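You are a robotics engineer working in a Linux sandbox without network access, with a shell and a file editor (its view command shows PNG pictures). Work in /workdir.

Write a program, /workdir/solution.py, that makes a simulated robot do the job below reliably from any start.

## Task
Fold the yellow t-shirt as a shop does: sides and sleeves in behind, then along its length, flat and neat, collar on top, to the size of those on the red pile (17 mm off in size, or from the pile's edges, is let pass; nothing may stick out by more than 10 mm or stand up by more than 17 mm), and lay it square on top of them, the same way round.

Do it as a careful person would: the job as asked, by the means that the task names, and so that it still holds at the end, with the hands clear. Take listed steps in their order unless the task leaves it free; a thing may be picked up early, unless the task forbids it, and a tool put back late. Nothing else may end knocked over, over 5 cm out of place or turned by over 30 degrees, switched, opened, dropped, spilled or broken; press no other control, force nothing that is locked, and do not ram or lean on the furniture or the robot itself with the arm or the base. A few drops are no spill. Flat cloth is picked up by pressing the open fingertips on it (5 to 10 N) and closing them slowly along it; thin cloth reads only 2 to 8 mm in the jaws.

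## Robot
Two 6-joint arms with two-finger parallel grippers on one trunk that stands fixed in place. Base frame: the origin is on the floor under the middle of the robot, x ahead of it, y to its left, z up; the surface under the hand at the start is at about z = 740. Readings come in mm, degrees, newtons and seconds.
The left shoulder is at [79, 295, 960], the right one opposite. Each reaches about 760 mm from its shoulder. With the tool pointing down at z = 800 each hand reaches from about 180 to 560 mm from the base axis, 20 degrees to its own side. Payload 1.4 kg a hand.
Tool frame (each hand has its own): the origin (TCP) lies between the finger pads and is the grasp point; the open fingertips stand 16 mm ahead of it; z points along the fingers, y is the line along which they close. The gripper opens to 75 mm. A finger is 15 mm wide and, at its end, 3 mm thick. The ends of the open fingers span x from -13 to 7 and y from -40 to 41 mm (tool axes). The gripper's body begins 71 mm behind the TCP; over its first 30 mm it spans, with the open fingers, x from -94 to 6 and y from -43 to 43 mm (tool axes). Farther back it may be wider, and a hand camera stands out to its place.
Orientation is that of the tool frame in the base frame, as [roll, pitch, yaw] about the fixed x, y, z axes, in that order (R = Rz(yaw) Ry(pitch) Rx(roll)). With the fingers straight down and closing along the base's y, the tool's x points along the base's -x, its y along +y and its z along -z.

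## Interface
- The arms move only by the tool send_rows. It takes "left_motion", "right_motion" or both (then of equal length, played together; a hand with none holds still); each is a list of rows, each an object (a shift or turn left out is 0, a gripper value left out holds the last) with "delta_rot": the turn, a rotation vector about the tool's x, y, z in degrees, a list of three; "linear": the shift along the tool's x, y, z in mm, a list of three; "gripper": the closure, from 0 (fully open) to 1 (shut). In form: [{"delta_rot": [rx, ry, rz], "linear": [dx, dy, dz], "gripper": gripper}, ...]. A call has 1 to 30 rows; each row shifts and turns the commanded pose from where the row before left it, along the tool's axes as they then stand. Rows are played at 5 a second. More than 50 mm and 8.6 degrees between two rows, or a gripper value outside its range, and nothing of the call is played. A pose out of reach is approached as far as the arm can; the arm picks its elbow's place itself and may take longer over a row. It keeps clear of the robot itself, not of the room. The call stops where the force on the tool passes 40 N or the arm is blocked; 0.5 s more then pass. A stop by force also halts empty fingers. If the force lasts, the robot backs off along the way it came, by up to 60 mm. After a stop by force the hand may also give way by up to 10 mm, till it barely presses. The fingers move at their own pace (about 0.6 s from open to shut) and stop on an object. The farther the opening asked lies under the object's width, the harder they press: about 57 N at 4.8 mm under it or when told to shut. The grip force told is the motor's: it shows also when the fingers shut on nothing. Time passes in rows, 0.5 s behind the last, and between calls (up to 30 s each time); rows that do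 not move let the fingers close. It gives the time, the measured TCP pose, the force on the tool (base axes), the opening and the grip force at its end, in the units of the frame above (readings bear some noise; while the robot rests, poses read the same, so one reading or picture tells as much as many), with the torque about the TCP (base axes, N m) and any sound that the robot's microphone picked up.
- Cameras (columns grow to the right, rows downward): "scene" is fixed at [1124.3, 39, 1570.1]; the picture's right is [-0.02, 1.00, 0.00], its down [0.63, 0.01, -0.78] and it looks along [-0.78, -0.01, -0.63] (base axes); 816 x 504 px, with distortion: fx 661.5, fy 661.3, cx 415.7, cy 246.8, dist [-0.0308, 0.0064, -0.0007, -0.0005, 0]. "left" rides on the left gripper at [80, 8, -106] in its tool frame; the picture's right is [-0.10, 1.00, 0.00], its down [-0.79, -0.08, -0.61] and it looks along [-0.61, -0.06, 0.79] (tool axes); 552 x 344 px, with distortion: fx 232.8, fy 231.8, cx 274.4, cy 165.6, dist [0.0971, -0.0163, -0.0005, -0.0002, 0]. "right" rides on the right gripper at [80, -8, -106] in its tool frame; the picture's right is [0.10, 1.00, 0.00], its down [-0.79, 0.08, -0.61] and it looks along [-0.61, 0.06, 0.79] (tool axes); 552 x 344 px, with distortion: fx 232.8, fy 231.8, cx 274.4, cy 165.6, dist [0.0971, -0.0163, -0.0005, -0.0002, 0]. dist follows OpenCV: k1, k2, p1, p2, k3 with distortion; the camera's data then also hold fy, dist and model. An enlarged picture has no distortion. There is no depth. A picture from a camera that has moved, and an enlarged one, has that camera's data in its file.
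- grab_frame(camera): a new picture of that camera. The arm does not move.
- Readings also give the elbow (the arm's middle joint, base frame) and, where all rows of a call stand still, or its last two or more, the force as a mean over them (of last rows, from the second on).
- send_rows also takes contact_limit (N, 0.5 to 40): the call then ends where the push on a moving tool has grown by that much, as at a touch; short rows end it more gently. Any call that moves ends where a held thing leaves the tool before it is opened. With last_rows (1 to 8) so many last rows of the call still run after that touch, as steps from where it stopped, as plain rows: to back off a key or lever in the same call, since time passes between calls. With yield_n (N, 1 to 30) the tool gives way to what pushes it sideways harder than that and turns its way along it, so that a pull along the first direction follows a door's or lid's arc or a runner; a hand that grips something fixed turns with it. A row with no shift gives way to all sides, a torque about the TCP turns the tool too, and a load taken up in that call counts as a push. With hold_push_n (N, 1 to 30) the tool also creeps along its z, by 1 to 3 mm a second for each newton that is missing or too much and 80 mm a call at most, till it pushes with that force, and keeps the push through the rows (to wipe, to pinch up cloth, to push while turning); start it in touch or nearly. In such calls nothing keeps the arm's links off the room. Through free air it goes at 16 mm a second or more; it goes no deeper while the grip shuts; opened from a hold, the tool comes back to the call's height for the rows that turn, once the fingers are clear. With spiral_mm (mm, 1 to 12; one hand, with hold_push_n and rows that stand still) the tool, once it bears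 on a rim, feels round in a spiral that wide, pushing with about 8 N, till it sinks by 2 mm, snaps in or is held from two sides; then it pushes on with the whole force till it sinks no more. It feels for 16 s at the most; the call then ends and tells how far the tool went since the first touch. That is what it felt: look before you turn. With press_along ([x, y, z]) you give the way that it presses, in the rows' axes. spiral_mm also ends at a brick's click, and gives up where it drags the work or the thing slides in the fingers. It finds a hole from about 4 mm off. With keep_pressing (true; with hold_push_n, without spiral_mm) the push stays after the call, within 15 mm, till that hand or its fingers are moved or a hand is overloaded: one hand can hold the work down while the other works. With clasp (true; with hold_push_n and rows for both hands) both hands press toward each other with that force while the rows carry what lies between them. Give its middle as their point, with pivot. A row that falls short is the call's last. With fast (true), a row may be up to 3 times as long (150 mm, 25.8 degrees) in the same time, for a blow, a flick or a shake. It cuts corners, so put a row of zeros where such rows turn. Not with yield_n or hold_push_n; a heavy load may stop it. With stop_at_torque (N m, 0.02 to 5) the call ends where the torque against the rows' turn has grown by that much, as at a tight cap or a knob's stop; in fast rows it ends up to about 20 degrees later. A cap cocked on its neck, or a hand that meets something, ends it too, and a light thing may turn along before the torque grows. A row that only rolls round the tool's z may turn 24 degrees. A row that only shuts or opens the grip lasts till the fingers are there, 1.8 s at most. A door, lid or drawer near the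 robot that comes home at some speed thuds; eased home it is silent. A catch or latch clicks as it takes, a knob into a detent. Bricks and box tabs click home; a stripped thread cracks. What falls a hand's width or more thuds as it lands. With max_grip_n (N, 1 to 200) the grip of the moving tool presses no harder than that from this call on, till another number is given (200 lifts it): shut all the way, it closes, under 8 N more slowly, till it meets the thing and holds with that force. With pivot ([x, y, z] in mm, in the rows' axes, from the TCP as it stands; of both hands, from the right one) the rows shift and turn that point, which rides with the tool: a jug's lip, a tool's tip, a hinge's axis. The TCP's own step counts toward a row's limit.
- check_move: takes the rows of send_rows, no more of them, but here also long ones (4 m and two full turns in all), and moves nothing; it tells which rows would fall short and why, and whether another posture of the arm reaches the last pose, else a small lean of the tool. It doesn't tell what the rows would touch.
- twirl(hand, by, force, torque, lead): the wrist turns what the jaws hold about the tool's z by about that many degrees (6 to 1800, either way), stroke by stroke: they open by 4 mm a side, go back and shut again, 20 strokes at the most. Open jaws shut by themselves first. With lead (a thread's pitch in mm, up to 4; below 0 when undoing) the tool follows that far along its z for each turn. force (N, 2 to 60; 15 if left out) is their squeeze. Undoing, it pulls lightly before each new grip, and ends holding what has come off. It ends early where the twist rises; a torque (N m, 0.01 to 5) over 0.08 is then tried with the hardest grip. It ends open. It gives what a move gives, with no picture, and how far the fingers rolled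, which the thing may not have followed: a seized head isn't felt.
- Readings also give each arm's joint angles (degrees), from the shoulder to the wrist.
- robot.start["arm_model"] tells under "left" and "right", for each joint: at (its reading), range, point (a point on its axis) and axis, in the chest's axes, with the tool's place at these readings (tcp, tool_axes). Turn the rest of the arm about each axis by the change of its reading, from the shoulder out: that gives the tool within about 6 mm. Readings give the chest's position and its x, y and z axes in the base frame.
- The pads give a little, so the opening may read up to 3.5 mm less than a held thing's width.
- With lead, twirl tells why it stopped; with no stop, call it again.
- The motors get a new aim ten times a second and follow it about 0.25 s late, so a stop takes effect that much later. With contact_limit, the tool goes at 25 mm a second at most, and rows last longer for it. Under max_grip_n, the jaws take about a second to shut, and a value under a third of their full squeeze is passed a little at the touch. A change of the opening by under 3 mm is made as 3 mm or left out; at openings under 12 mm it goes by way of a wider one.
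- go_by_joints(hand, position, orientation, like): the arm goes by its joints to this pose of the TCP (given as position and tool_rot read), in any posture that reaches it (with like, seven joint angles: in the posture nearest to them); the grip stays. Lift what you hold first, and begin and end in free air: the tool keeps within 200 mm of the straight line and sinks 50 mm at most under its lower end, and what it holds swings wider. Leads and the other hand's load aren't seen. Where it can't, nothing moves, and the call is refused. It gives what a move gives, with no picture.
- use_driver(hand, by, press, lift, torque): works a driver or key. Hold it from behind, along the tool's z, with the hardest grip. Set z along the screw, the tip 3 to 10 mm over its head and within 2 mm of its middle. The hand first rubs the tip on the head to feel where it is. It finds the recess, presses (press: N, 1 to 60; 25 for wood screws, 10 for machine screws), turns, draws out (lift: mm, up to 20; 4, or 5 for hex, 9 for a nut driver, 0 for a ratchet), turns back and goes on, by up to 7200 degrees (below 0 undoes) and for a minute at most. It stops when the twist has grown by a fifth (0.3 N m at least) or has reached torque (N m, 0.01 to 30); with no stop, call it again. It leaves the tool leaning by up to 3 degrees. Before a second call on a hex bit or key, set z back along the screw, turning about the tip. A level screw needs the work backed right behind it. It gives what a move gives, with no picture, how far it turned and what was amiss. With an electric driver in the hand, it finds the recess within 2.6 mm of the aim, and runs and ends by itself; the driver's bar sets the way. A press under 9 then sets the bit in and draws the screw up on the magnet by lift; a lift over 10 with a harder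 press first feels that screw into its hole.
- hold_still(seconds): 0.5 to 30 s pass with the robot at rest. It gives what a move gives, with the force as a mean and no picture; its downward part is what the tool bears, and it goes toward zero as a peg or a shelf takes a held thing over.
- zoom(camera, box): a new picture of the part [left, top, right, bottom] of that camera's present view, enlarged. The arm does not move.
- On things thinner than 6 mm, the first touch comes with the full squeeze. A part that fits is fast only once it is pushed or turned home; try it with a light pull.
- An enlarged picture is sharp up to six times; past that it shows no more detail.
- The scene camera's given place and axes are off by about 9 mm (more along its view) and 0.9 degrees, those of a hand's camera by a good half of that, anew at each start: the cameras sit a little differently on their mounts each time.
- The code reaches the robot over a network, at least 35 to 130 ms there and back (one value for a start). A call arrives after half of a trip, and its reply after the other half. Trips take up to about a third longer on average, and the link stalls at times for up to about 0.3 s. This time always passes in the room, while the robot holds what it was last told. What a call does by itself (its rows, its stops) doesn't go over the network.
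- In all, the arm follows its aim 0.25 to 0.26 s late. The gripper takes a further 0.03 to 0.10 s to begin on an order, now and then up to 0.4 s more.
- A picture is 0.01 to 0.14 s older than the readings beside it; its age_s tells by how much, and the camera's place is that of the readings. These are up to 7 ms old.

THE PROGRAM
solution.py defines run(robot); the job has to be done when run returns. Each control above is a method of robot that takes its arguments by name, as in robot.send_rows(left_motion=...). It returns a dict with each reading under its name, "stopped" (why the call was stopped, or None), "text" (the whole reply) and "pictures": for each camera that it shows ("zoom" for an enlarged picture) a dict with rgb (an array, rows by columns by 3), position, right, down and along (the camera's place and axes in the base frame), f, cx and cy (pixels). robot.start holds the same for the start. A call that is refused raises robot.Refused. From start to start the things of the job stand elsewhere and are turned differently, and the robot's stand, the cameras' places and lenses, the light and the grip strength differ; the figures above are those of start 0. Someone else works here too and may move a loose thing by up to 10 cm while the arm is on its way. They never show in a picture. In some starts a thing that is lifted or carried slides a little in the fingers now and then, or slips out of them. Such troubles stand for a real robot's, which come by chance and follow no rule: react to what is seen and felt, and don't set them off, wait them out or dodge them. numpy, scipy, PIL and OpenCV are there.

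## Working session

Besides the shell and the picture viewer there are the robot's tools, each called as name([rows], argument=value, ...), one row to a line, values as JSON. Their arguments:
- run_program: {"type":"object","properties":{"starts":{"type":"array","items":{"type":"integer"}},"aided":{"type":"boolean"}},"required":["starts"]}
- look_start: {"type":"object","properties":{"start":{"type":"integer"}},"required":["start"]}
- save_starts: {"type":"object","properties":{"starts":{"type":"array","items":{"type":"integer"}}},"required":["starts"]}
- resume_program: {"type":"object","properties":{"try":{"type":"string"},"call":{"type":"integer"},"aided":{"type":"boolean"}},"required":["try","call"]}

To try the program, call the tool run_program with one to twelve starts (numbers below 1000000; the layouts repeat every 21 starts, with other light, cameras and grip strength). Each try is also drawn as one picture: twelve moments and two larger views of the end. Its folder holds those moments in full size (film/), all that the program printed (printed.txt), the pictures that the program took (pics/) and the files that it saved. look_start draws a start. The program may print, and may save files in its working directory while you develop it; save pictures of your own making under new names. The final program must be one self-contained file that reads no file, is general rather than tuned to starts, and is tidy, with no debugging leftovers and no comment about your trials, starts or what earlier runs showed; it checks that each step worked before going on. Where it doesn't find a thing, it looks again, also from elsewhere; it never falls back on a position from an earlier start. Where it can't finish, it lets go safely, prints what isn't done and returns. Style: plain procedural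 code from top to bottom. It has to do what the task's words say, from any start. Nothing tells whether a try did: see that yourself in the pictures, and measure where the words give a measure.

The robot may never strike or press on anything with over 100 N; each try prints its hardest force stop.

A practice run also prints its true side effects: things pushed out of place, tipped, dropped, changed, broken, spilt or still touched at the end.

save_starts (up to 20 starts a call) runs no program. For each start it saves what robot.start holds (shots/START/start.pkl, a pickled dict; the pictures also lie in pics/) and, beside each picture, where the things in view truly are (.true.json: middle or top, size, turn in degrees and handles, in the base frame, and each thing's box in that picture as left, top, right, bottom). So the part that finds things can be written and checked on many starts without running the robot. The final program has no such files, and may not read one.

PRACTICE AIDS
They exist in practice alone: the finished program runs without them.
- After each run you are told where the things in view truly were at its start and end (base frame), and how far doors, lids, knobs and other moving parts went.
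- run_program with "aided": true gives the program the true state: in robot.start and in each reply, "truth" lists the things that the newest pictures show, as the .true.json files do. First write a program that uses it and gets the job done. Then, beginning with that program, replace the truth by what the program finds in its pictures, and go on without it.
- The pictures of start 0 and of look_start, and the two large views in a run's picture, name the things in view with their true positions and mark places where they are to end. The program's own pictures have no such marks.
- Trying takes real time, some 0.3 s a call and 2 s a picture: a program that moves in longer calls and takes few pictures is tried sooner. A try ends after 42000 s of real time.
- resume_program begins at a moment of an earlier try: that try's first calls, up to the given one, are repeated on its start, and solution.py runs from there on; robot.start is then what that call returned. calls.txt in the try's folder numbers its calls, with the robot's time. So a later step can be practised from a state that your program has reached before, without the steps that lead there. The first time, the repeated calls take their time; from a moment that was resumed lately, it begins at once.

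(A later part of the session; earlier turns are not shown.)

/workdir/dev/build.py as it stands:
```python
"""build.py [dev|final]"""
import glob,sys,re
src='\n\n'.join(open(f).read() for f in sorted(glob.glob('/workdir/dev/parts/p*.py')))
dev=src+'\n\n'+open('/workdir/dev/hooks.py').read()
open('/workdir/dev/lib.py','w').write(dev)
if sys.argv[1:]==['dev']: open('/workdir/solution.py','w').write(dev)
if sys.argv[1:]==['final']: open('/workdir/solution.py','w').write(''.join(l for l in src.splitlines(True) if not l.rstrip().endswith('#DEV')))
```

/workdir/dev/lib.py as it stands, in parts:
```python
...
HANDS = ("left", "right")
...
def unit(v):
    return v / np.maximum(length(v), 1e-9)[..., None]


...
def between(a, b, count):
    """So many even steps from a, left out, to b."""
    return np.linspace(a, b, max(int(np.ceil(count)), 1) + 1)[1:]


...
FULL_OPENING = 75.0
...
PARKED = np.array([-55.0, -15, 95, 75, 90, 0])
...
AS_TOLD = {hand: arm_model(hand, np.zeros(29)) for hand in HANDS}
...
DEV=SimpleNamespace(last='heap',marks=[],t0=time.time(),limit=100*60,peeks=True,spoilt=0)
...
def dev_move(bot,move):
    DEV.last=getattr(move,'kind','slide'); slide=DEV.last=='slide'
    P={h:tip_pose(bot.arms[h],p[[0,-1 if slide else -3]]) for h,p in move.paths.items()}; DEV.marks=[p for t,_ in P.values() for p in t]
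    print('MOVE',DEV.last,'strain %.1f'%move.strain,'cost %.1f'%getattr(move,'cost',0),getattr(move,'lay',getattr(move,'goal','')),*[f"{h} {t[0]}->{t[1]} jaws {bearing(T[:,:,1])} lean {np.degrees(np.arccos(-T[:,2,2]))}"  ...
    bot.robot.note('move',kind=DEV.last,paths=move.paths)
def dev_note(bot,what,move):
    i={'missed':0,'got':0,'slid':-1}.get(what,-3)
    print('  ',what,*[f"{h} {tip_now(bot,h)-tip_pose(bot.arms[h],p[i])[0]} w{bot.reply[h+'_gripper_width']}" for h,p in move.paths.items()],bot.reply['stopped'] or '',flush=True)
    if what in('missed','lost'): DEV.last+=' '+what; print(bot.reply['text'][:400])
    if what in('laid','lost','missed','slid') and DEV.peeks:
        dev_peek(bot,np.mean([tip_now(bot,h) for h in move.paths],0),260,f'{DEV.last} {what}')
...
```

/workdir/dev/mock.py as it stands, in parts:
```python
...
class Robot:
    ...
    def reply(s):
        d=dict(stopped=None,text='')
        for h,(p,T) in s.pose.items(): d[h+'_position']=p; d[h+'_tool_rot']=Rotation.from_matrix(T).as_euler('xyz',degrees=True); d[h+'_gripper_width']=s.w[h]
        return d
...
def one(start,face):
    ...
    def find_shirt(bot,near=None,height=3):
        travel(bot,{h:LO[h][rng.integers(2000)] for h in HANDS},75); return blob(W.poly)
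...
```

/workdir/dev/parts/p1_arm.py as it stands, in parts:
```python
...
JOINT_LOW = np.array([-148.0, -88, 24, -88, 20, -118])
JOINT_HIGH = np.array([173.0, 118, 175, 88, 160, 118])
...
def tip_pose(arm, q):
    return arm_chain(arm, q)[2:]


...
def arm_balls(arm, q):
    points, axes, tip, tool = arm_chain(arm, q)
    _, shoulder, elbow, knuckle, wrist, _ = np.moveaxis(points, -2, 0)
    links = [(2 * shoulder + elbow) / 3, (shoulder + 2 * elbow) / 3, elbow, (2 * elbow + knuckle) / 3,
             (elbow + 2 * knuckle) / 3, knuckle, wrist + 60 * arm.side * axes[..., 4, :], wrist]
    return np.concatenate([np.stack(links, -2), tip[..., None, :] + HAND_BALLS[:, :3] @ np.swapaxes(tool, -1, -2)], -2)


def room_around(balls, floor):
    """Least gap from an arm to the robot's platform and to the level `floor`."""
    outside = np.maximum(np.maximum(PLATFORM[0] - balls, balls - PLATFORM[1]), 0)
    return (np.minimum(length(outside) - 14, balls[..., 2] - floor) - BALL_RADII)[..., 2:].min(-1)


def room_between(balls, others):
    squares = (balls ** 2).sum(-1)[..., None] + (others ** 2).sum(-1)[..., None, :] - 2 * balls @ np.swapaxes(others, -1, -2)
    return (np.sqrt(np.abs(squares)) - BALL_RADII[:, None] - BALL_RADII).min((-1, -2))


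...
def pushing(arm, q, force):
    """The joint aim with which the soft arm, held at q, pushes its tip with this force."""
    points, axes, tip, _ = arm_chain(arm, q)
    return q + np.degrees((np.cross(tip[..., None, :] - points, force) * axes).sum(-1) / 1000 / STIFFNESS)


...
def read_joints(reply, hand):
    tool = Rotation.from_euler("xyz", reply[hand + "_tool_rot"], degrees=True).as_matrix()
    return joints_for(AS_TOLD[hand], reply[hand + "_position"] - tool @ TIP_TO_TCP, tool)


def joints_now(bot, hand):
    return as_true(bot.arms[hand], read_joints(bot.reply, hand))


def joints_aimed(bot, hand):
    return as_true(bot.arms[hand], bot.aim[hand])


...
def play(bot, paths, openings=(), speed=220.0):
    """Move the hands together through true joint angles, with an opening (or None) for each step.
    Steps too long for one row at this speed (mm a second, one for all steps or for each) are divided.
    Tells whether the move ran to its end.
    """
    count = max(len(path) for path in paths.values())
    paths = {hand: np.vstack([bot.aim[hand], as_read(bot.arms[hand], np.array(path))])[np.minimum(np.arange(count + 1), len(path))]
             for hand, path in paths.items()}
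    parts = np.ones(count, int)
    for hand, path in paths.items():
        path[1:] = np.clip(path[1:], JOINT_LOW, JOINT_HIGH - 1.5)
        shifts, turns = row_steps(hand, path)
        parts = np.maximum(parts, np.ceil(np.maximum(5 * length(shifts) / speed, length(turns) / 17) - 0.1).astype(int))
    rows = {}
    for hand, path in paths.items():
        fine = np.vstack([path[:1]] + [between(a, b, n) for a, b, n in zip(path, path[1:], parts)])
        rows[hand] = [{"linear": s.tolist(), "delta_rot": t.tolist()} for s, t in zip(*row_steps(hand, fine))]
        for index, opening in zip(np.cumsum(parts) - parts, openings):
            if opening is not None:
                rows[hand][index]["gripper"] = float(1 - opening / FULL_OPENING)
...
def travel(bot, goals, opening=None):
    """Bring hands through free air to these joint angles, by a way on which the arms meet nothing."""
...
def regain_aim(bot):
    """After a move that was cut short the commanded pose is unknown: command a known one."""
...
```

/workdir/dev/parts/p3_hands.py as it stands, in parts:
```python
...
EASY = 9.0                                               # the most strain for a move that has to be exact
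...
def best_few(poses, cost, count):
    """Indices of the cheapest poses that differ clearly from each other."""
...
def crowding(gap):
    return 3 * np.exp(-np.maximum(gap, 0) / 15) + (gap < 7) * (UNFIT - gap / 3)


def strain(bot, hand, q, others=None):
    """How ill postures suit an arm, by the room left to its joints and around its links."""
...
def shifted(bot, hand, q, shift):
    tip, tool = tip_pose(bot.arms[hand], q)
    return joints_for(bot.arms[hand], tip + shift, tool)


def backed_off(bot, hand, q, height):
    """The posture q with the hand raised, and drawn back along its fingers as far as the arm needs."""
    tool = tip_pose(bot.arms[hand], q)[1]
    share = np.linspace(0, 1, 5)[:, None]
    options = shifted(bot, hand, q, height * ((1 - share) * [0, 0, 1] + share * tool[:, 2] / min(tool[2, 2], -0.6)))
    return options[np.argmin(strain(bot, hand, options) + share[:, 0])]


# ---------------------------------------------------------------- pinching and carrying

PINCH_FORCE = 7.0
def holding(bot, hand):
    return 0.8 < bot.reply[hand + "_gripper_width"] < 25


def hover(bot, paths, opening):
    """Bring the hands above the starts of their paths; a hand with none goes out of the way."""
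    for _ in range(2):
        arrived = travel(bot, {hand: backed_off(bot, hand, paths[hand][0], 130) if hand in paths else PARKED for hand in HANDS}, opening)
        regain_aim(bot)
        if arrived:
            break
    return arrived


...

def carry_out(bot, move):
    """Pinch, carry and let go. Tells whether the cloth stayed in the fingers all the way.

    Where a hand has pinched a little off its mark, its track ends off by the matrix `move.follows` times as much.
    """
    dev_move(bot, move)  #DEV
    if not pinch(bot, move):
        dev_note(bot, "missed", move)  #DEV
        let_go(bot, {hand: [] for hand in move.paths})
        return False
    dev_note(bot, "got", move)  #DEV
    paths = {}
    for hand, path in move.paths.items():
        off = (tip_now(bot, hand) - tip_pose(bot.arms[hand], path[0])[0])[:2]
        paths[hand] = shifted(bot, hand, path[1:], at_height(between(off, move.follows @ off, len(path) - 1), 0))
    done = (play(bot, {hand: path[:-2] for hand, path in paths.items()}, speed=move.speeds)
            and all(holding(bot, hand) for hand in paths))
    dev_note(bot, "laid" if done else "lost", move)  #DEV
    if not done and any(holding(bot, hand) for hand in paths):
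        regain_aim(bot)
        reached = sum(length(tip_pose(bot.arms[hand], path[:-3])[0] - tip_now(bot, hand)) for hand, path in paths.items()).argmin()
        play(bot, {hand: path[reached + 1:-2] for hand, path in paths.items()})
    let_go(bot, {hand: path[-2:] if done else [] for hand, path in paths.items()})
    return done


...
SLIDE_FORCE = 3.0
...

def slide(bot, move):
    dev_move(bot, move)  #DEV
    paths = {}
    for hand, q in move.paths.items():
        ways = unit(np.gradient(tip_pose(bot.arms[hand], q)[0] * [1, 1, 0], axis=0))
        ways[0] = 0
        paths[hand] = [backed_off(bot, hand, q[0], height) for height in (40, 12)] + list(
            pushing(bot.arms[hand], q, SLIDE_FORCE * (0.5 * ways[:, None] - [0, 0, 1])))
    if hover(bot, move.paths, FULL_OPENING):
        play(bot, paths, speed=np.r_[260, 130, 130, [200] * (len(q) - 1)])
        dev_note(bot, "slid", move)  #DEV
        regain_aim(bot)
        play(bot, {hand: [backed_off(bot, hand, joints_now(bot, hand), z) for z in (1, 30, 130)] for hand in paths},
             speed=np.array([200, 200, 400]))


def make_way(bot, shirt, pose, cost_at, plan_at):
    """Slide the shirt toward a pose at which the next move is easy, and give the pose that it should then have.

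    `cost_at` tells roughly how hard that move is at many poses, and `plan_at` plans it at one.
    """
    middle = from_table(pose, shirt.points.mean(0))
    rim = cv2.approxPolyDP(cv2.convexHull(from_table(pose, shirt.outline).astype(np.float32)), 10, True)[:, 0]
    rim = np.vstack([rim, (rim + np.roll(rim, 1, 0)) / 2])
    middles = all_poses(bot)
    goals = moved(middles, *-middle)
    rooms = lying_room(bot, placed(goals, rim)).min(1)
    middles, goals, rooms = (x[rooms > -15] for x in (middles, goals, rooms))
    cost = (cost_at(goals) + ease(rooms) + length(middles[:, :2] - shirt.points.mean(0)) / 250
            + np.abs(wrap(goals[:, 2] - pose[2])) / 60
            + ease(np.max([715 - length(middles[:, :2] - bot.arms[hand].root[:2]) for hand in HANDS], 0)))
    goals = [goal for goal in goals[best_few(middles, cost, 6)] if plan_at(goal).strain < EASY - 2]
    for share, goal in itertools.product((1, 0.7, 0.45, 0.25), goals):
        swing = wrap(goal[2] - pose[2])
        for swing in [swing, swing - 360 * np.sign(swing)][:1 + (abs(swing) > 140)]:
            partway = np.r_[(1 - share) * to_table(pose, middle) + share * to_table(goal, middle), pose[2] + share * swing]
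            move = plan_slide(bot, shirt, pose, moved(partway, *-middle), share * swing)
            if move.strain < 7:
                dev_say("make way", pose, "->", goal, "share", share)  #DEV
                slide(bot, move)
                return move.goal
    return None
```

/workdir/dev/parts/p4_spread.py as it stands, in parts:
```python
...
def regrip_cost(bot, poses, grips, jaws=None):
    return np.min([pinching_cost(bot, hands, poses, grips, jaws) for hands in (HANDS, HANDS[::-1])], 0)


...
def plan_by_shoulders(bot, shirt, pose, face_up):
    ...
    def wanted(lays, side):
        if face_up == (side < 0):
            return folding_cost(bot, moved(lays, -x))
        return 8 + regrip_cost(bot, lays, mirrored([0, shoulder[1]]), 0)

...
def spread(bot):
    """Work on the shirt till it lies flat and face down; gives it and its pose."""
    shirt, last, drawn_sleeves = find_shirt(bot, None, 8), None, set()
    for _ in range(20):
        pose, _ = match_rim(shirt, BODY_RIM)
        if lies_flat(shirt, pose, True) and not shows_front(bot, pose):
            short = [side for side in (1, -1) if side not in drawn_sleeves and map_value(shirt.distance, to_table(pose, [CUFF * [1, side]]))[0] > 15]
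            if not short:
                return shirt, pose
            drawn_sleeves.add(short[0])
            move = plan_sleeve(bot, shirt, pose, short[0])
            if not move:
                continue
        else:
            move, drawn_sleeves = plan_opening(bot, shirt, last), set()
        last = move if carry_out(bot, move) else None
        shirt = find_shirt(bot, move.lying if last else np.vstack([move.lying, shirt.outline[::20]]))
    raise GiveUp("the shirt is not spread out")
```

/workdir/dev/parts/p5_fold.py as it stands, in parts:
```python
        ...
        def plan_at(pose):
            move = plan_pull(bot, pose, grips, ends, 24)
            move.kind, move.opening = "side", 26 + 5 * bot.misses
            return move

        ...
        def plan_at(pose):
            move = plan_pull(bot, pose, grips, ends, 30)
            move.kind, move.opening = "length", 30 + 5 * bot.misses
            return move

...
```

```bash
cd /workdir/dev; cat parts/p6_pile.py parts/p7_run.py hooks.py; cat mock.py
```

```text
# ---------------------------------------------------------------- onto the pile

TRAIL = 190.0                                            # a pack drawn by a corner follows like a trailer this long
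DRAG_LIFT = 90.0


def trailing(skew, distance):
    """What is left of the angle between a drawn pack and its straight way after some distance."""
    return 2 * np.degrees(np.arctan(np.tan(np.radians(wrap(skew)) / 2) * np.exp(-distance / TRAIL)))


def drag_ways(bot, hand, poses, grip, steers):
    """For a pack at each pose, the best bend in the way by which a hand draws it at `grip` onto the pile, and its cost.

    The last leg runs along the pile's diagonal, or off it by one of the angles `steers`.
    """
    last = bot.pile.pose[2] + bearing(grip)
    legs, steers = (x.ravel() for x in np.meshgrid(np.arange(270, 471, 25.0), steers))
    end = to_table(bot.pile.pose, grip)
    bends = end - legs[:, None] * heading(last + steers)
    starts = placed(poses, [grip])
    distance, way = length(bends - starts), bearing(bends - starts)
    skew = wrap(poses[:, 2:] + bearing(grip) - way)
    at_bend = way + trailing(skew, distance)
    second_skew = wrap(at_bend - last - steers)
    error = steers + trailing(second_skew, legs)
    middles = (starts + bends) / 2 - length(grip) * heading(way + trailing(skew, distance / 2))[..., :]
    rooms = [730 - length(bends - bot.arms[hand].root[:2]), off_platform(bends) - 50, off_pile(bot, bends) + 10,
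             lying_room(bot, middles) - 105, lying_room(bot, bends - length(grip) * heading(at_bend)) - 105,
             pinching_room(bot, hand, starts, poses[:, 2:] + bearing(grip)), 720 - length(end - bot.arms[hand].root[:2])]
    cost = (sum(ease(np.broadcast_to(room, skew.shape).ravel()) for room in rooms).reshape(skew.shape)
            + (skew / 55) ** 4 * np.minimum(distance / 40, 1) + (second_skew / 30) ** 2 + (distance + legs) / 500 + (steers / 12) ** 2)
    if np.ptp(steers):
        cost += error ** 2
    return bends[cost.argmin(1)], cost.min(1)


def drag_cost(bot, poses):
    grips = mirrored(np.array([-1, 1]) * (FOLDED / 2 - 15))
    return np.min([drag_ways(bot, hand, poses, grip, [0.0])[1] for hand in HANDS for grip in grips], 0)


def plan_drag(bot, pose, grips):
    """The move that draws the pack by one of these corners up onto the pile."""
    ways = [(hand, grip, *(x[0] for x in drag_ways(bot, hand, pose[None], grip, np.arange(-25, 26, 1.0)))) for hand in HANDS for grip in grips]
    hand, grip, bend, cost = min(ways, key=lambda way: way[3])
    start, first = to_table(pose, grip), pose[2] + bearing(grip)
    end = to_table(bot.pile.pose, grip - 6 * unit(grip))
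    leg, total = length(end - bend), length(end - bend) + length(bend - start)
    lifts = DRAG_LIFT * np.array([0.95, 0.7, 0.4, 0])
    to_go = np.r_[total, np.linspace(total - 10, 52, int(total / 45)), lifts ** 2 / (lifts + 130)]
    places = np.stack([np.interp(to_go, [0, leg, total], x) for x in zip(end, bend, start)], 1)
    heights = np.interp(to_go, [52, 160, 300, 380], [bot.pile.top + DRAG_LIFT, bot.pile.top + 63, bot.pile.top + 30, bot.table_z + 45])
    heights[:2], heights[-4:] = bot.table_z + np.array([0, 25]), bot.pile.top + 14 + 0.85 * lifts
    angles = [first]
    for step in np.diff(places, axis=0):
        angles.append(angles[-1] + trailing(angles[-1] - bearing(step), length(step)) - wrap(angles[-1] - bearing(step)))
    move = plan_move(bot, {hand: at_height(places, heights)}, {hand: first}, np.array(angles) - first, (25, 8))
    move.kind, move.strain, move.speeds = "drag", move.strain + 1.5 * cost, 240
    move.follows = turn(2, bot.pile.pose[2] - pose[2])[:2, :2]
    return move


def hanging_pack(grips, size, level):
    """The pack as it hangs from two grips at its fold, to be laid on this level."""
    hang = size[0] / 2 - grips[:, 0].mean()
    return SimpleNamespace(span=length(grips[0] - grips[1]), hang=hang, run=hang + 30, level=level, slack=(25, 12), comb=0)


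def lay_for(landings, grips):
    """Where the hands end when the pack, held at two grips at its fold, is turned over and laid at these poses."""
    return moved(landings, grips[:, 0].mean() + 4, -grips[:, 1].mean(), 180)


def turning_cost(bot, hands, poses, grips, lays):
    swing = swing_to(hands, poses[:, 2] + 90, lays, 1)
    return pinching_cost(bot, hands, poses, grips, 0) + (swing / 75) ** 2


def choose_landing(bot, pose, size, grips):
    """Where to lay the pack when it is turned over: on the pile if both hands reach that, else where it can be drawn there.

    Gives a few choices of hands, pose and level, the best first.
    """
    landings = all_poses(bot)
    lying = np.vstack([corners_of(size + 30), mirrored([size[0] / 2 + 40, 0]), mirrored([0, size[1] / 2 + 15])])
    landings = landings[lying_room(bot, placed(landings, lying)).min(1) > 0]
    near = landings[length(landings[:, :2] - bot.pile.pose[:2]) < 450]
    drag_start = near[np.argmin(drag_cost(bot, near) + np.min([length(near[:, :2] - arm.root[:2]) for arm in bot.arms.values()], 0) / 100)]
    options = []
    for hands in (HANDS, HANDS[::-1]):
        for poses, level in ((bot.pile.pose[None], bot.pile.top), (landings, bot.table_z)):
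            cost = laying_cost(bot, hands, lay_for(poses, grips), 1, hanging_pack(grips, size, level))
            poses, cost = poses[cost < 5], cost[cost < 5]
            if len(poses) and dev_direct(level > bot.table_z):  #DEV
                cost += np.minimum(turning_cost(bot, hands, pose[None], grips, lay_for(poses, grips)), 3)
                if level == bot.table_z:
                    sliding = 4 + length(poses[:, :2] - drag_start[:2]) / 200 + np.abs(wrap(poses[:, 2] - drag_start[2])) / 20
                    drags = drag_cost(bot, poses)
                    cost += 2 + np.where(drags < 4, drags, sliding)
                options += [(cost[i], hands, poses[i], level) for i in best_few(poses, cost, 3)]
    return [option[1:] for option in sorted(options, key=lambda option: option[0])]


def plan_turn_over(bot, pose, size, grips, hands, landing, level):
    move = plan_lay(bot, hands, to_table(pose, grips), [pose[2]] * 2, lay_for(landing, grips), 1, hanging_pack(grips, size, level),
                    to_table(pose, [size[0] / 2 - 60, 0]))
    move.kind, move.follows = "turn over", (turn(2, landing[2]) * [1, -1, 1] @ turn(2, -pose[2]))[:2, :2]
    return move


def turn_over(bot, pose):
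    """Lift the pack at its fold and lay it collar up; gives the pose and the level at which it lies."""
    bot.misses = 0
    for _ in range(8):
        shirt, pose, size = find_folded(bot, pose, FOLDED, 12)
        find_pile(bot, to_table(bot.pile.pose, corners_of(bot.pile.size + 40)))
        grips = grips_near(shirt, pose, corners_of(size)[1:3], 17 + 3 * bot.misses)
        for hands, landing, level in choose_landing(bot, pose, size, grips):
            easy_start = np.array([480 + 0.0, 0, landing[2] + 180])
            if min(plan_turn_over(bot, at, size, grips, hands, landing, level).strain for at in (pose, easy_start)) < EASY + 3:
                break
        dev_say("landing", hands, landing, level)  #DEV
        move, pose = try_move(bot, shirt, pose, lambda poses: turning_cost(bot, hands, poses, grips, lay_for(landing, grips)),
                              lambda pose: plan_turn_over(bot, pose, size, grips, hands, landing, level))
        if move:
            return landing, level
    raise Spoilt("the folded shirt is not turned collar up")


def drag_onto_pile(bot, pose):
    bot.misses = 0
    for _ in range(8):
        shirt, pose, size = find_folded(bot, pose, FOLDED, 12)
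        grips = grips_near(shirt, pose, corners_of(size)[1:3], 15 + 3 * bot.misses)
        move, pose = try_move(bot, shirt, pose, lambda poses: drag_cost(bot, poses), lambda pose: plan_drag(bot, pose, grips))
        if move:
            return
    raise Spoilt("the folded shirt is not on the pile")


def plan_nudge(bot, shirt, pose, size):
    """The short pull at its rim that brings the pack most nearly square on the pile; None if none helps."""
    corners = corners_of(size)
    wanted = from_table(pose, to_table(bot.pile.pose, corners)) - corners
    pulls = np.mgrid[-60:61:2, -60:61:2].reshape(2, -1).T.astype(float)
    options = []
    for grip in grips_near(shirt, pose, np.vstack([corners, (corners + np.roll(corners, 1, 0)) / 2]), 15):
        turns = (grip[0] * pulls[:, 1] - grip[1] * pulls[:, 0]) / (80 ** 2 + length(grip) ** 2)
        left = wanted - pulls[:, None] - turns[:, None, None] * ((corners - grip)[:, ::-1] * [-1, 1])
        errors = np.sqrt((left ** 2).sum(-1).mean(1)) + 1000 * (unit(pulls) @ unit(grip) < 0.25)
        best = errors.argmin()
        options.append((errors[best] + 3 * (grip[0] > 50), grip, pulls[best], np.degrees(turns[best])))
    for error, grip, pull, swing in sorted(options, key=lambda option: option[0]):
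        if error < 0.8 * np.sqrt((wanted ** 2).sum(1).mean()):
            start, end = to_table(pose, [grip, grip + pull])
            share = np.array([0, 0, 0.3, 0.7, 1, 1])
            track = at_height(start + share[:, None] * (end - start), bot.pile.top + np.array([0, 16, 24, 24, 20, 14]))
            move = easiest(plan_move(bot, {hand: track}, {hand: pose[2] + bearing(grip)}, swing * share, (35, 10)) for hand in HANDS)
            move.kind, move.follows, move.speeds = "nudge", np.eye(2), 120
            dev_say("nudge", grip, pull, "left %.1f" % error, "strain %.1f" % move.strain)  #DEV
            if move.strain < 2 * EASY:
                return move


def square_on_pile(bot):
    """Nudge the pack till it lies square on the pile; gives by how much its edges are still off."""
    for attempt in range(4):
        shirt, pose, size = find_folded(bot, bot.pile.pose, FOLDED, 54)
        off = np.abs(from_table(bot.pile.pose, to_table(pose, corners_of(size))) - corners_of(size)).max()
        dev_say("ON PILE", from_table(bot.pile.pose, pose[:2]), "turn %.1f" % wrap(pose[2] - bot.pile.pose[2]), "size", size, "off %.1f" % off)  #DEV
        move = off > 8 and attempt < 3 and plan_nudge(bot, shirt, pose, size)
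        if not move:
            return off
        carry_out(bot, move)
# ---------------------------------------------------------------- the job

def do_job(bot):
    survey(bot)
    find_pile(bot)
    for _ in range(3):
        try:
            pose, level = turn_over(bot, fold(bot, *spread(bot)))
            if level < bot.pile.top:
                drag_onto_pile(bot, pose)
            square_on_pile(bot)
            return
        except Spoilt as reason:
            dev_spoilt(bot, reason)  #DEV
            failure = reason
    raise failure


def run(robot):
    bot = wake(robot)
    try:
        do_job(bot)
    except GiveUp as reason:
        print("Not done:", reason)
    travel(bot, dict.fromkeys(HANDS, PARKED), FULL_OPENING)
# ================= development hooks
import os, sys, time, pickle, traceback
sys.path.insert(0,'/workdir/dev')
from rec import Rec
np.set_printoptions(precision=1,suppress=True,linewidth=220)
try: START=int(os.getcwd().split('start')[-1].split('_')[0])
except Exception: START=0
DEV=SimpleNamespace(last='heap',marks=[],t0=time.time(),limit=100*60,peeks=True,spoilt=0)
def dev_say(*a): print(*a,flush=True)
def _things(bot,name): return [t for t in (getattr(bot.robot,'truth',None) or []) if name in t['name']]
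def slim(bot):
    return {k:v for k,v in vars(bot).items() if k in('errors','arms','scene_errors','table','table_z','pile','mounts','casts','fingertips')}|{'lenses':{h:{k:v for k,v in l.items() if k!='rgb'} for h,l in bot.lenses.items()}}
def dev_pile(bot): print('PILE',bot.pile.pose,bot.pile.size,[(t['centre'],t['yaw']) for t in _things(bot,'red')])
def dev_look(bot,shirt,height):
    bot.robot.note('look',what=DEV.last,bot=slim(bot),views=[{a:b for a,b in vars(v).items() if a not in('masks','rgb')} for v in shirt.views],outline=shirt.outline,truth=bot.robot.truth,marks=DEV.marks,height=height)
    y=_things(bot,'yellow'); print(f'LOOK #{bot.robot.n} after {DEV.last} t={(time.time()-DEV.t0)/60:.0f}min area',len(shirt.points)*4,'views',len(shirt.views),{k:y[0][k] for k in('centre','top_z')} if y else None,flush=True)
    DEV.marks=[]
    if time.time()-DEV.t0>DEV.limit: raise GiveUp('dev time limit')
def dev_neck(bot,pose):
    y=_things(bot,'yellow'); return ('neck',from_table(pose,y[0]['neck'][:2])) if y else ''
def dev_truth_face(bot,pose):
    y=_things(bot,'yellow')
    if not y: return None
    c=from_table(pose,np.array(y[0]['own_corners'])[:,:2])[:,1]; return bool(c[3]>c[2])
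def dev_face(bot,pose,picture):
    face=dev_truth_face(bot,pose); bot.robot.note('collar',picture=picture.astype('f2'),face=face,pose=pose,after=DEV.last,neck=dev_neck(bot,pose)); print('FACE up' if face else 'FACE down'); return face
def dev_move(bot,move):
    DEV.last=getattr(move,'kind','slide'); slide=DEV.last=='slide'
    P={h:tip_pose(bot.arms[h],p[[0,-1 if slide else -3]]) for h,p in move.paths.items()}; DEV.marks=[p for t,_ in P.values() for p in t]
    print('MOVE',DEV.last,'strain %.1f'%move.strain,'cost %.1f'%getattr(move,'cost',0),getattr(move,'lay',getattr(move,'goal','')),*[f"{h} {t[0]}->{t[1]} jaws {bearing(T[:,:,1])} lean {np.degrees(np.arccos(-T[:,2,2]))}" for h,(t,T) in P.items()],flush=True)
    bot.robot.note('move',kind=DEV.last,paths=move.paths)
def dev_note(bot,what,move):
    i={'missed':0,'got':0,'slid':-1}.get(what,-3)
    print('  ',what,*[f"{h} {tip_now(bot,h)-tip_pose(bot.arms[h],p[i])[0]} w{bot.reply[h+'_gripper_width']}" for h,p in move.paths.items()],bot.reply['stopped'] or '',flush=True)
    if what in('missed','lost'): DEV.last+=' '+what; print(bot.reply['text'][:400])
    if what in('laid','lost','missed','slid') and DEV.peeks:
        dev_peek(bot,np.mean([tip_now(bot,h) for h in move.paths],0),260,f'{DEV.last} {what}')
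def dev_peek(bot,point,half,tag):
    lens=bot.robot.start['pictures']['scene']; v=SimpleNamespace(camera='scene',nudge=np.zeros(3),told=told_pose(lens)); W,H=816,504
    C,A=camera_pose(bot,v); c=pixels_of(lens,(point-C)@A); r=lens['f']*half/length(point-C)*np.array([1,H/W]); c=np.clip(c,r,[W,H]-r)
    try: bot.robot.zoom(camera='scene',box=np.clip(np.r_[c-r,c+r],0,[W,H,W,H]).astype(int).tolist()); bot.robot.note('peek',tag=tag)
    except Exception as e: print('peek',e)
def dev_folded(bot,shirt,pose,size):
    out=off_box(from_table(pose,shirt.outline),-size/2,size/2); print('FOLDED',pose,size,'out %.1f in %.1f'%(out.max(),out.min()),dev_neck(bot,pose)); bot.robot.note('box',pose=pose,size=size)
def dev_spoilt(bot,reason):
    print('SPOILT',reason); DEV.spoilt+=1
def dev_shoulder(s):
    y=V.shoulder; return np.array([np.interp(y,HALF_SHIRT[2:6,1],HALF_SHIRT[2:6,0]),y])
def dev_direct(on_pile): return V.direct or not on_pile
V=SimpleNamespace(shoulder=[115,138,160][START%3],direct=(START//3)%2==0)
_run=run
def run(robot):
    print(V)
    try: _run(Rec(robot))
    except Exception: traceback.print_exc(file=sys.stdout)
    print('END cpu',time.process_time(),'min',(time.time()-DEV.t0)/60); print(' '*3000)
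"""Kinematic mock: the cloth does what is meant."""
import sys,io,contextlib,os; os.environ['OPENBLAS_NUM_THREADS']='1'
import lib
from lib import *
from t_feas import fake,blob,lay as LAY
S=pickle.load(open('/workdir/dev/setA.pkl','rb'))
diag=shape_of(np.unpackbits(S[45]['patch']).reshape(MAP_SHAPE)>0).outline
a,b=diag[diag[:,1].argmax()],diag[diag[:,1].argmin()]
DIAG=from_table(np.r_[(a+b)/2,bearing(a-b)+90],diag)   # cuff at +y
class Robot:
    Refused=RuntimeError; truth=[]; n=0
    def __init__(s):
        s.pose={h:tip_pose(AS_TOLD[h],PARKED) for h in HANDS}; s.pose={h:(t+T@TIP_TO_TCP,T) for h,(t,T) in s.pose.items()}; s.w=dict.fromkeys(HANDS,75.); s.gap=1e3; s.low=1e3; s.rows=0
    def note(s,*a,**k): pass
    def reply(s):
        d=dict(stopped=None,text='')
        for h,(p,T) in s.pose.items(): d[h+'_position']=p; d[h+'_tool_rot']=Rotation.from_matrix(T).as_euler('xyz',degrees=True); d[h+'_gripper_width']=s.w[h]
        return d
    def send_rows(s,fast=False,**k):
        for i in range(len(next(iter(k.values())))):
            for key,rows in k.items():
                h=key[:-7]; p,T=s.pose[h]; r=rows[i]; s.pose[h]=p+T@r['linear'],T@twist(r['delta_rot'])
                assert length(np.array(r['linear']))<=(150 if fast else 50) and length(np.array(r['delta_rot']))<=(25.8 if fast else 8.6)
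                if 'gripper' in r: s.w[h]=max(3,75*(1-r['gripper']))
            B=[arm_balls(AS_TOLD[h],read_joints(s.reply(),h)) for h in HANDS]; s.gap=min(s.gap,room_between(*B)); s.low=min(s.low,*(room_around(x,740) for x in B)); s.rows+=1
        return s.reply()
def one(start,face):
    bot=fake(start); bot.robot=R=Robot(); bot.reply=R.reply(); bot.aim={h:PARKED.copy() for h in HANDS}; bot.aim_lost=set(); lib.DEV.peeks=False
    lib.V.shoulder=138; lib.V.direct=True
    W=SimpleNamespace(poly=np.array(LAY[start]['yellow'][:2])+110*heading(np.arange(0,360,40.)),face=face,pose=None,log=[])
    LO={h:lookouts(h) for h in HANDS}; rng=np.random.default_rng(start)
    def find_shirt(bot,near=None,height=3):
        travel(bot,{h:LO[h][rng.integers(2000)] for h in HANDS},75); return blob(W.poly)
    lib.find_shirt=find_shirt; lib.survey=lambda b:0; lib.find_pile=lambda b,n=None:0; lib.shows_front=lambda b,p:W.face
    def log(kind,move):
        W.log.append(f"{kind}{'' if W.pose is None else '@%.0f'%wrap(W.pose[2])}:{move.strain:.0f}"+(f'!gap{R.gap:.0f}' if R.gap<19 else '')+(f'!low{R.low:.0f}' if R.low<-3 else '')); R.gap=R.low=1e3
    def carry(bot,move):
        CARRY(bot,move); tips=[tip_pose(bot.arms[h],p[[0,-3]])[0][:,:2] for h,p in move.paths.items()]; k=move.kind
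        if k=='line': W.poly=to_table(move.lay,[[15,0],[-200,70],[-480,0],[-200,-70]]); W.pose=None
        if k in('ends','shoulders'): side=np.sign(from_table(move.lay,tips[0][1])[1])
        if k=='ends': W.poly=to_table(move.lay,DIAG*[1,side])
        if k=='shoulders': W.pose=moved(move.lay,54+rng.normal()*5,rng.normal()*5,rng.normal()*2); W.own=SHIRT_CORNERS.copy(); W.face=W.face==(side>0)
        if k=='side': sd=np.sign(from_table(W.pose,tips[0][0])[1]); W.own=np.vstack([between(a,b,30) for a,b in zip(W.own,np.roll(W.own,-1,0))])[::3 if len(W.own)<50 else 30]; W.own=W.own[sd*W.own[:,1]<94]; i=np.argmax(length(W.own-np.roll(W.own,1,0))); W.own=np.insert(W.own,i,[[-20,94],[-430,94]] if sd>0 else [[-430,-94],[-20,-94]],0)
        if k=='length': W.pose=moved(W.pose,-113); W.own=corners_of(FOLDED)
        if k=='turn over': W.pose=moved(move.lay,-92,0,180)
        if k=='drag': W.pose=moved(bot.pile.pose,8,-9,4)
        if k=='nudge': W.pose=bot.pile.pose
        if W.pose is not None: W.poly=to_table(W.pose,W.own)
        log(k,move); return True
    def sl(bot,move):
        SLIDE(bot,move); W.pose=np.r_[move.goal[:2]+(W.pose[:2]-W.cur[:2])@turn(2,move.goal[2]-W.cur[2])[:2,:2].T,move.goal[2]+W.pose[2]-W.cur[2]]; W.poly=to_table(W.pose,W.own); log('SLIDE',move)
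    def mw(bot,shirt,pose,*a): W.cur=pose; return MW(bot,shirt,pose,*a)
    lib.carry_out=carry; lib.slide=sl; lib.make_way=mw
    def spoilt(bot,r): raise GiveUp('spoilt '+str(r))
    lib.dev_spoilt=spoilt; t=time.process_time()
    try: lib.do_job(bot)
    except GiveUp as e: W.log.append('FAIL '+str(e))
    except Exception: W.log.append('ERR '+traceback.format_exc())
    return f"{start} {'up' if face else 'dn'} {time.process_time()-t:.0f}s "+' '.join(W.log)
CARRY,SLIDE,MW=lib.carry_out,lib.slide,lib.make_way
def quiet(a):
    with contextlib.redirect_stdout(io.StringIO()) as f: r=one(*a)
    open(f'/tmp/mock_{a[0]}_{a[1]}.txt','w').write(f.getvalue()); return r
if __name__=='__main__':
    from multiprocessing import Pool
    jobs=[(int(a.rstrip('ud')),f) for a in sys.argv[1:] for f in {'u':[True],'d':[False]}.get(a[-1],[True,False])]
    with Pool(2) as p:
        for r in p.imap(quiet,jobs): print(r,flush=True)
```

```bash
cd /workdir/dev; python3 - <<'E'
import re
s=open('mock.py').read()
s=s.replace("B=[arm_balls(AS_TOLD[h],read_joints(s.reply(),h)) for h in HANDS]; s.gap=min(s.gap,room_between(*B)); s.low=min(s.low,*(room_around(x,740) for x in B)); s.rows+=1",
"""B=[arm_balls(AS_TOLD[h],read_joints(s.reply(),h)) for h in HANDS]; g=room_between(*B); l=min(room_around(x,740) for x in B); s.rows+=1
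            who='<'.join(f.name for f in traceback.extract_stack()[-4:-2][::-1])+f'[{i}]'
            if g<s.gap: s.gap,s.gw=g,who
            if l<s.low: s.low,s.lw=l,who+('P' if min(room_around(x,0) for x in B)<=l else 'T')""")
s=s.replace("f'!gap{R.gap:.0f}'","f'!gap{R.gap:.0f}:{R.gw}'").replace("f'!low{R.low:.0f}'","f'!low{R.low:.0f}:{R.lw}'")
open('mock.py','w').write(s)
E
cat t_feas.py | head -30; python3 build.py; time ./py mock.py 3 13 0 2
```

```text
from dbg import *
import pickle
lay=pickle.load(open('/workdir/dev/layouts.pkl','rb'))
def fake(s):
    t=lay[s]['red'][0] if lay[s]['red'] else dict(centre=[720,-101],yaw=-45)
    return SimpleNamespace(arms=AS_TOLD,table=lay[s]['table'],table_z=740.,fold_back=True,pile=SimpleNamespace(pose=np.r_[t['centre'][:2],t['yaw']+90.],size=np.array([220.,184]),top=782.))
def blob(tips):
    p=np.zeros(MAP_SHAPE,'u1'); cv2.fillPoly(p,[np.round((np.array(tips)-MAP_ORIGIN)/CELL)[:,::-1].astype(np.int32)],1); return shape_of(p>0)
def show(n,m): print(f' {n}:',None if m is None else f'{getattr(m,"lay","")} c{getattr(m,"cost",0):.1f} s{m.strain:.1f}',end=';')
if __name__=='__main__':
  for s in map(int,sys.argv[1:]):
    bot=fake(s); t=time.time(); print(s,end=' ')
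    m=plan_draw_out(bot,(np.array(lay[s]['yellow'][:2],float),0.)); show('draw',m)
    if not m: print(); continue
    o=to_table(m.lay,[[15,0],[-200,90],[-480,0],[-200,-90]]); m=plan_by_ends(bot,blob(o),o[[0,2]]); show('ends',m)
    if not m: print(); continue
    o=to_table(m.lay,np.array([[0,255],[0,-255],[-300,-125]])*[1,m.side])
    for face in (True,False):
      for bot.fold_back in (True,False):
        h=plan_by_side(bot,blob(o),o[[2,1]],1,face); show(f'\n     side up={face} back={bot.fold_back}',h)
        if h and face==(h.side==1):
            pose=h.pose; print(' pose',pose,end='')
            for sg in ([h.side] if h.folds else [1,-1]):
                show('sl',plan_pull(bot,[(to_table(pose,CUFF_GRIP*[1,sg]),pose[2]+90)],[to_table(pose,[-143,-17*sg])]))
            show('len',plan_pull(bot,[(to_table(pose,[-416,0]),pose[2])],[to_table(pose,[-40,0])]))
            show('len2',plan_pull(bot,[(to_table(pose,[-416,y]),pose[2]) for y in(68,-68)],[to_table(pose,[-40,y]) for y in (68,-68)]))
            show('carry',plan_onto_pile(bot,np.r_[to_table(pose,[-222,0]),pose[2]],True,np.r_[to_table(bot.pile.pose,[-110,0]),bot.pile.pose[2]]))
    print('  t',round(time.time()-t),flush=True)
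3 up 34s line:0 ends:1 shoulders@30:3 side@30:1 SLIDE@-45:6 side@-45:0 SLIDE@15:3!gap-23:slide<sl[3] length@15:1!gap15:travel<find_shirt[0] SLIDE@-157:1 turn over@-38:1!low-5:pinch<carry_out[11]T SLIDE@-38:1 drag@-37:2 nudge@-41:1
3 dn 35s line:0 ends:1 shoulders@-135:5 side@-135:1 SLIDE@-77:2 side@-77:2!low-13:pinch<carry_out[11]T SLIDE@22:5!gap-54:slide<sl[3] length@22:1!gap-28:travel<find_shirt[0] SLIDE@-172:1 turn over@-38:1 SLIDE@-38:1 drag@-37:2 nudge@-41:1
13 up 33s line:0 ends:1 shoulders@31:2 side@31:1 SLIDE@-45:4!gap11:travel<hover[7] side@-45:1 SLIDE@22:6!gap-29:slide<sl[3] length@22:2!gap14:travel<find_shirt[0]!low-25:let_go<carry_out[5]T SLIDE@-172:1 turn over@-45:1 SLIDE@-45:0 drag@-52:2 nudge@-56:1
13 dn 35s line:0 ends:1 shoulders@-134:3 side@-134:4!low-13:let_go<carry_out[5]T SLIDE@-83:2!low-5:slide<sl[2]P side@-83:1 SLIDE@15:4!gap-44:slide<sl[3] length@15:1!gap12:travel<find_shirt[0] SLIDE@-157:1 turn over@-45:1!low-5:pinch<carry_out[11]T SLIDE@-45:0 drag@-52:2 nudge@-56:1
0 up 29s line:0 ends:1 shoulders@-22:1!low-12:pinch<carry_out[11]T side@-22:1!gap19:carry_out<carry[6] SLIDE@45:2 side@45:1 SLIDE@-7:2 length@-7:2 SLIDE@-135:0 turn over@44:3
0 dn 30s line:0 ends:1 shoulders@158:2!low-12:pinch<carry_out[11]T side@158:2!gap1:let_go<carry_out[6] SLIDE@90:2!gap-11:travel<find_shirt[0]!low-21:slide<sl[2]P side@90:1 SLIDE@-7:2 length@-7:2 SLIDE@-135:0 turn over@44:3
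2 up 25s line:0 ends:1 shoulders@-13:1 side@-13:2!gap15:carry_out<carry[6] SLIDE@15:1 side@15:2 length@15:2!low-25:let_go<carry_out[5]T SLIDE@143:1 turn over@-2:4
2 dn 31s line:0 ends:1 shoulders@152:1 side@152:2!gap12:travel<hover[8] SLIDE@98:1 side@98:1 SLIDE@7:1 length@7:1!low-16:let_go<carry_out[5]T SLIDE@142:1 turn over@-2:4
real	2m13.906s
user	3m52.859s
sys	0m20.129s
```

```bash
cd /workdir/dev; python3 - <<'E'
s=open('parts/p3_hands.py').read()
old=s[s.index("def backed_off("):s.index("# ---------------------------------------------------------------- pinching and carrying")]
new='''def backed_off(bot, postures, heights):
    """For each hand's posture the postures that raise it by these heights, drawn back along its fingers as far as the arms need."""
    options, costs, balls = {}, {}, {}
    share = np.linspace(0, 1, 5)[:, None, None]
    for hand in HANDS:
        options[hand], costs[hand] = PARKED[None, None], np.zeros(1)
        if hand in postures:
            fingers = tip_pose(bot.arms[hand], postures[hand])[1][:, 2]
            ways = (1 - share) * [0, 0, 1] + share * fingers / min(fingers[2], -0.6)
            options[hand] = shifted(bot, hand, postures[hand], np.array(heights, float)[:, None] * ways)
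            costs[hand] = strain(bot, hand, options[hand]).mean(1) + share.ravel()
        balls[hand] = arm_balls(bot.arms[hand], options[hand])
    total = costs["left"][:, None] + costs["right"] + crowding(room_between(balls["left"][:, None], balls["right"]) - 16).mean(-1)
    best = dict(zip(HANDS, np.unravel_index(total.argmin(), total.shape)))
    return {hand: list(options[hand][best[hand]]) for hand in postures}


'''
s=s.replace(old,new)
old=s[s.index("def hover("):s.index("def carry_out(")]
new='''def come_down(bot, paths, heights, opening):
    """Bring the hands above the starts of their paths; a hand with none goes out of the way.

    Gives the postures at these heights through which they go on down, or None if they didn't get there.
    """
    ways = backed_off(bot, {hand: path[0] for hand, path in paths.items()}, (120, *heights))
    for _ in range(2):
        arrived = travel(bot, {hand: ways[hand][0] if hand in ways else PARKED for hand in HANDS}, opening)
        regain_aim(bot)
        if arrived:
            return {hand: way[1:] for hand, way in ways.items()}


def pinch(bot, move):
    """Press the open fingertips on the cloth and close them slowly. Tells whether all hands hold cloth."""
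    ways = come_down(bot, move.paths, (30, 4), move.opening)
    if not ways:
        return False
    for hand, path in move.paths.items():
        ways[hand] += [pushing(bot.arms[hand], path[0], [0, 0, -force]) for force in PINCH_FORCE + 0.15 * np.arange(-3, 4)]
    return (play(bot, ways, [None] * 4 + [*between(move.opening, 13, 3), 0], np.r_[260, [130] * 8])
            and all(holding(bot, hand) for hand in ways))


def let_go(bot, combs):
    """Open the fingers, comb on through the postures given for each hand, and lift the hands off the cloth."""
    regain_aim(bot)
    paths = {hand: [shifted(bot, hand, joints_aimed(bot, hand), [0, 0, z]) for z in (0.5, 0)] + list(comb) for hand, comb in combs.items()}
    lifts = backed_off(bot, {hand: path[-1] for hand, path in paths.items()}, (25, 75, 140))
    slow = max(len(path) for path in paths.values()) + 1
    play(bot, {hand: paths[hand] + lifts[hand] for hand in paths}, [32], np.r_[[140] * slow, 300, 450])


'''
s=s.replace(old,new)
old=s[s.index("def slide("):s.index("def make_way(")]
new='''def slide(bot, move):
    dev_move(bot, move)  #DEV
    ways = come_down(bot, move.paths, (40, 12), FULL_OPENING)
    if not ways:
        return
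    for hand, q in move.paths.items():
        ahead = unit(np.gradient(tip_pose(bot.arms[hand], q)[0] * [1, 1, 0], axis=0))
        ahead[0] = 0
        ways[hand] += list(pushing(bot.arms[hand], q, SLIDE_FORCE * (0.5 * ahead[:, None] - [0, 0, 1])))
    play(bot, ways, speed=np.r_[260, 130, 130, [200] * (len(q) - 1)])
    dev_note(bot, "slid", move)  #DEV
    regain_aim(bot)
    play(bot, backed_off(bot, {hand: joints_now(bot, hand) for hand in ways}, (1, 30, 110)), speed=np.array([200, 200, 400]))


'''
s=s.replace(old,new)
s=s.replace('''    goals = [goal for goal in goals[best_few(middles, cost, 6)] if plan_at(goal).strain < EASY - 2]
''','''    goals = goals[best_few(middles, cost, 6)]
    strains = np.array([plan_at(goal).strain for goal in goals])
    goals = goals[(strains < max(EASY - 2, strains.min() + 1)) & (strains < max(EASY - 2, present - 4))]
''').replace("def make_way(bot, shirt, pose, cost_at, plan_at):","def make_way(bot, shirt, pose, cost_at, plan_at, present):").replace('''and `plan_at` plans it at one.
''','''and `plan_at` plans it at one; `present` is its strain as things are.
''')
open('parts/p3_hands.py','w').write(s)
s=open('parts/p5_fold.py').read()
s=s.replace("make_way(bot, shirt, pose, cost_at, plan_at)","make_way(bot, shirt, pose, cost_at, plan_at, move.strain)")
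open('parts/p5_fold.py','w').write(s)
s=open('parts/p4_spread.py').read()
s=s.replace("        return 8 + regrip_cost(","        return 8 + 8 * bot.laid_face_up + regrip_cost(")
s=s.replace('''        last = move if carry_out(bot, move) else None
''','''        last = move if carry_out(bot, move) else None
        bot.laid_face_up += move.kind == "shoulders"
''').replace('''find_shirt(bot, None, 8), None, set()
''','''find_shirt(bot, None, 8), None, set()
    bot.laid_face_up = 0
''')
open('parts/p4_spread.py','w').write(s)
s=open('mock.py').read()
s=s.replace("if l<s.low: s.low,s.lw=l,","if l<s.low and 'pinch' not in who: s.low,s.lw=l,")
s=s.replace("            if g<s.gap","            if l<-12 and 'let_go' in who: print('LOW',l,i,[(read_joints(s.reply(),h),tip_pose(AS_TOLD[h],read_joints(s.reply(),h))[0]) for h in HANDS])\n            if g<s.gap")
open('mock.py','w').write(s)
E
python3 build.py; time ./py mock.py 3d 13u 2 1u 14 17u; grep -h -B6 -A3 LOW /tmp/mock_2_True.txt | head -40
```

```text
3 dn 34s line:0 ends:1 shoulders@-135:5 side@-135:1 SLIDE@-77:2 side@-77:2 SLIDE@22:5!gap10:slide<sl[2] length@22:1!gap17:travel<find_shirt[0] SLIDE@-172:1 turn over@-38:1 SLIDE@-38:1 drag@-37:2 nudge@-41:1
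13 up 34s line:0 ends:1 shoulders@31:2 side@31:1 SLIDE@-45:4 side@-45:1 SLIDE@22:6!gap-2:slide<sl[2] length@22:2!low-25:let_go<carry_out[5]T SLIDE@-172:1 turn over@-45:1 SLIDE@-45:0 drag@-52:2 nudge@-56:1
2 up 27s line:0 ends:1 shoulders@-13:1 side@-13:2!gap15:carry_out<carry[6] SLIDE@15:1 side@15:2 length@15:2!low-25:let_go<carry_out[5]T SLIDE@143:1 turn over@-2:4
2 dn 33s line:0 ends:1 shoulders@152:1 side@152:2 SLIDE@98:1 side@98:1 SLIDE@7:1 length@7:1!low-16:let_go<carry_out[5]T SLIDE@142:1 turn over@-2:4
1 up 33s line:0 ends:1 shoulders@-14:1 side@-14:3!gap3:carry_out<carry[6] SLIDE@15:1 side@15:2 length@15:1 SLIDE@143:1 turn over@-8:3 SLIDE@-0:4 drag@-15:11 nudge@-19:0
14 up 83s line:0 ends:1 shoulders@160:1 shoulders@156:1 shoulders@163:1 shoulders@158:1 shoulders@158:1 shoulders@158:1 shoulders@156:1 shoulders@157:1 shoulders@159:1 shoulders@160:1 shoulders@156:1 shoulders@160:1 shoulders@160:1 shoulders@154:1 line:0 ends:1 line:0 ends:1 FAIL the shirt is not spread out
14 dn 14s line:0 ends:1 shoulders@122:1 side@122:1 FAIL the shirt is not folded: the arms can't reach round it
17 up 85s line:0 ends:1 shoulders@135:1 shoulders@135:1 shoulders@139:1 shoulders@135:1 shoulders@137:1 shoulders@135:1 shoulders@131:1 shoulders@135:1 shoulders@135:1 line:0 ends:1 line:0 ends:1 line:0 ends:1 line:0 ends:1 line:0 FAIL the shirt is not spread out
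   laid left [-14.9  -7.5   0. ] w3 right [-2.3  7.9  0. ] w3 
FOLDED [511.2  41.6 374.7] [428.3 187.8] out 1.6 in -14.8 
try at [511.2  41.6 374.7] strain 1.8 rough 1.1
MOVE length strain 1.8 cost 0.0  left [300.   68.  742.4]->[636.3 156.  770. ] jaws [14.7 15.3] lean [20.  35.5] right [340.  -84.  742.4]->[675.9   3.8 770. ] jaws [-165.3 -167.2] lean [20.  48.4]
   got left [-15.4  15.8 -13. ] w3 right [-13.4 -12.2 -13.6] w3 
   laid left [ 1.5 20.2 -0. ] w3 right [11.4 -5.7  0. ] w3 
LOW -24.810683218253075 5 [(array([  7.9,  70.2,  44.7,  36.7,  67.7, -64.5]), array([671.1, 184.9, 763. ])), (array([  22.8,   92. ,   24. ,   30.1,   67.9, -103.1]), array([680.8, -10.2, 687.7]))]
FOLDED [610.2  68.  374.8] [227.9 188.2] out 0.4 in -0.8 
landing ('right', 'left') [ 426. -261.   -2.] 782.0
try at [610.2  68.  374.8] strain 239.4 rough 47.7
real	3m20.080s
user	5m16.836s
sys	0m27.395s
```

```bash
cd /workdir/dev; python3 - <<'E'
s=open('parts/p1_arm.py').read()
s=s.replace('''        path[1:] = np.clip(path[1:], JOINT_LOW, JOINT_HIGH - 1.5)
''','''        beyond_reach = np.maximum(JOINT_LOW[2] - path[1:, 2:3], 0)
        path[1:] = np.clip(path[1:] + beyond_reach * [0, -0.5, 1, -0.5, 0, 0], JOINT_LOW, JOINT_HIGH - 1.5)
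''')
open('parts/p1_arm.py','w').write(s)
E
python3 build.py dev; time ./py mock.py 2u 13u; cat rec.py
```

```text
2 up 26s line:0 ends:1 shoulders@-13:1 side@-13:2!gap15:carry_out<carry[6] SLIDE@15:1 side@15:2 length@15:2 SLIDE@143:1 turn over@-2:4
13 up 34s line:0 ends:1 shoulders@31:2 side@31:1 SLIDE@-45:4 side@-45:1 SLIDE@22:6!gap-2:slide<sl[2] length@22:2 SLIDE@-172:1 turn over@-45:1 SLIDE@-45:0 drag@-52:2 nudge@-56:1
"""Development wrapper: logs calls and keeps pictures with the readings beside them."""
import time, pickle, cv2, numpy as np, os
class Rec:
    def __init__(s,robot,verbose=True):
        s._r=robot; s.start=robot.start; s.Refused=robot.Refused; s.n=0; s.t0=time.time(); s.last=robot.start; s.verbose=verbose
        s.truth=robot.start.get('truth')
        s.part=0; s.f=open('log.pkl','wb'); s._keep('start',{},robot.start)
        print('wall start',time.strftime('%H:%M:%S'))
    def _keep(s,name,k,r):
        d={a:b for a,b in r.items() if a!='pictures'}
        d['pictures']={c:dict(p,rgb=cv2.imencode('.jpg',p['rgb'],[cv2.IMWRITE_JPEG_QUALITY,92,cv2.IMWRITE_JPEG_SAMPLING_FACTOR,cv2.IMWRITE_JPEG_SAMPLING_FACTOR_444])[1]) for c,p in r.get('pictures',{}).items()}
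        if s.f.tell()>20e6: s.part+=1; s.f=open(f'log{s.part}.pkl','wb')
        pickle.dump((s.n,name,k,d),s.f); s.f.flush()
    def note(s,name,**k):
        pickle.dump((s.n,'note:'+name,k,{}),s.f); s.f.flush()
    def __getattr__(s,name):
        def call(**k):
            t=time.time(); s.n+=1
            r=getattr(s._r,name)(**k)
            s._keep(name,k,r)
            if r.get('truth'): s.truth=r['truth']
            if 'time_s' in r:
                s.last=r
                if s.verbose:
                    ex=[f'{a}: {b}' for a,b in r.items() if 'reach' in a or 'sound' in a or 'heard' in a]
                    print(f"  #{s.n} {name} t={r['time_s']} real={time.time()-t:.0f}/{time.time()-s.t0:.0f}",*[f"{h[0].upper()} {r[h+'_position']} F{r[h+'_force']} w{r[h+'_gripper_width']}" for h in('left','right')],r['stopped'] or '',*ex,flush=True)
            return r
        return call
def load(path):
    out=[]
    for part in ['']+list(range(1,20)):
        if not os.path.exists(f'{path}/log{part}.pkl'): break
        with open(f'{path}/log{part}.pkl','rb') as f:
            while True:
                try: e=pickle.load(f)
                except Exception: break
                out.append(e)
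    return out
def dec(p): return dict(p,rgb=cv2.imdecode(p['rgb'],1)) if p['rgb'].ndim<3 else p
real	0m34.905s
user	0m54.849s
sys	0m5.642s
```

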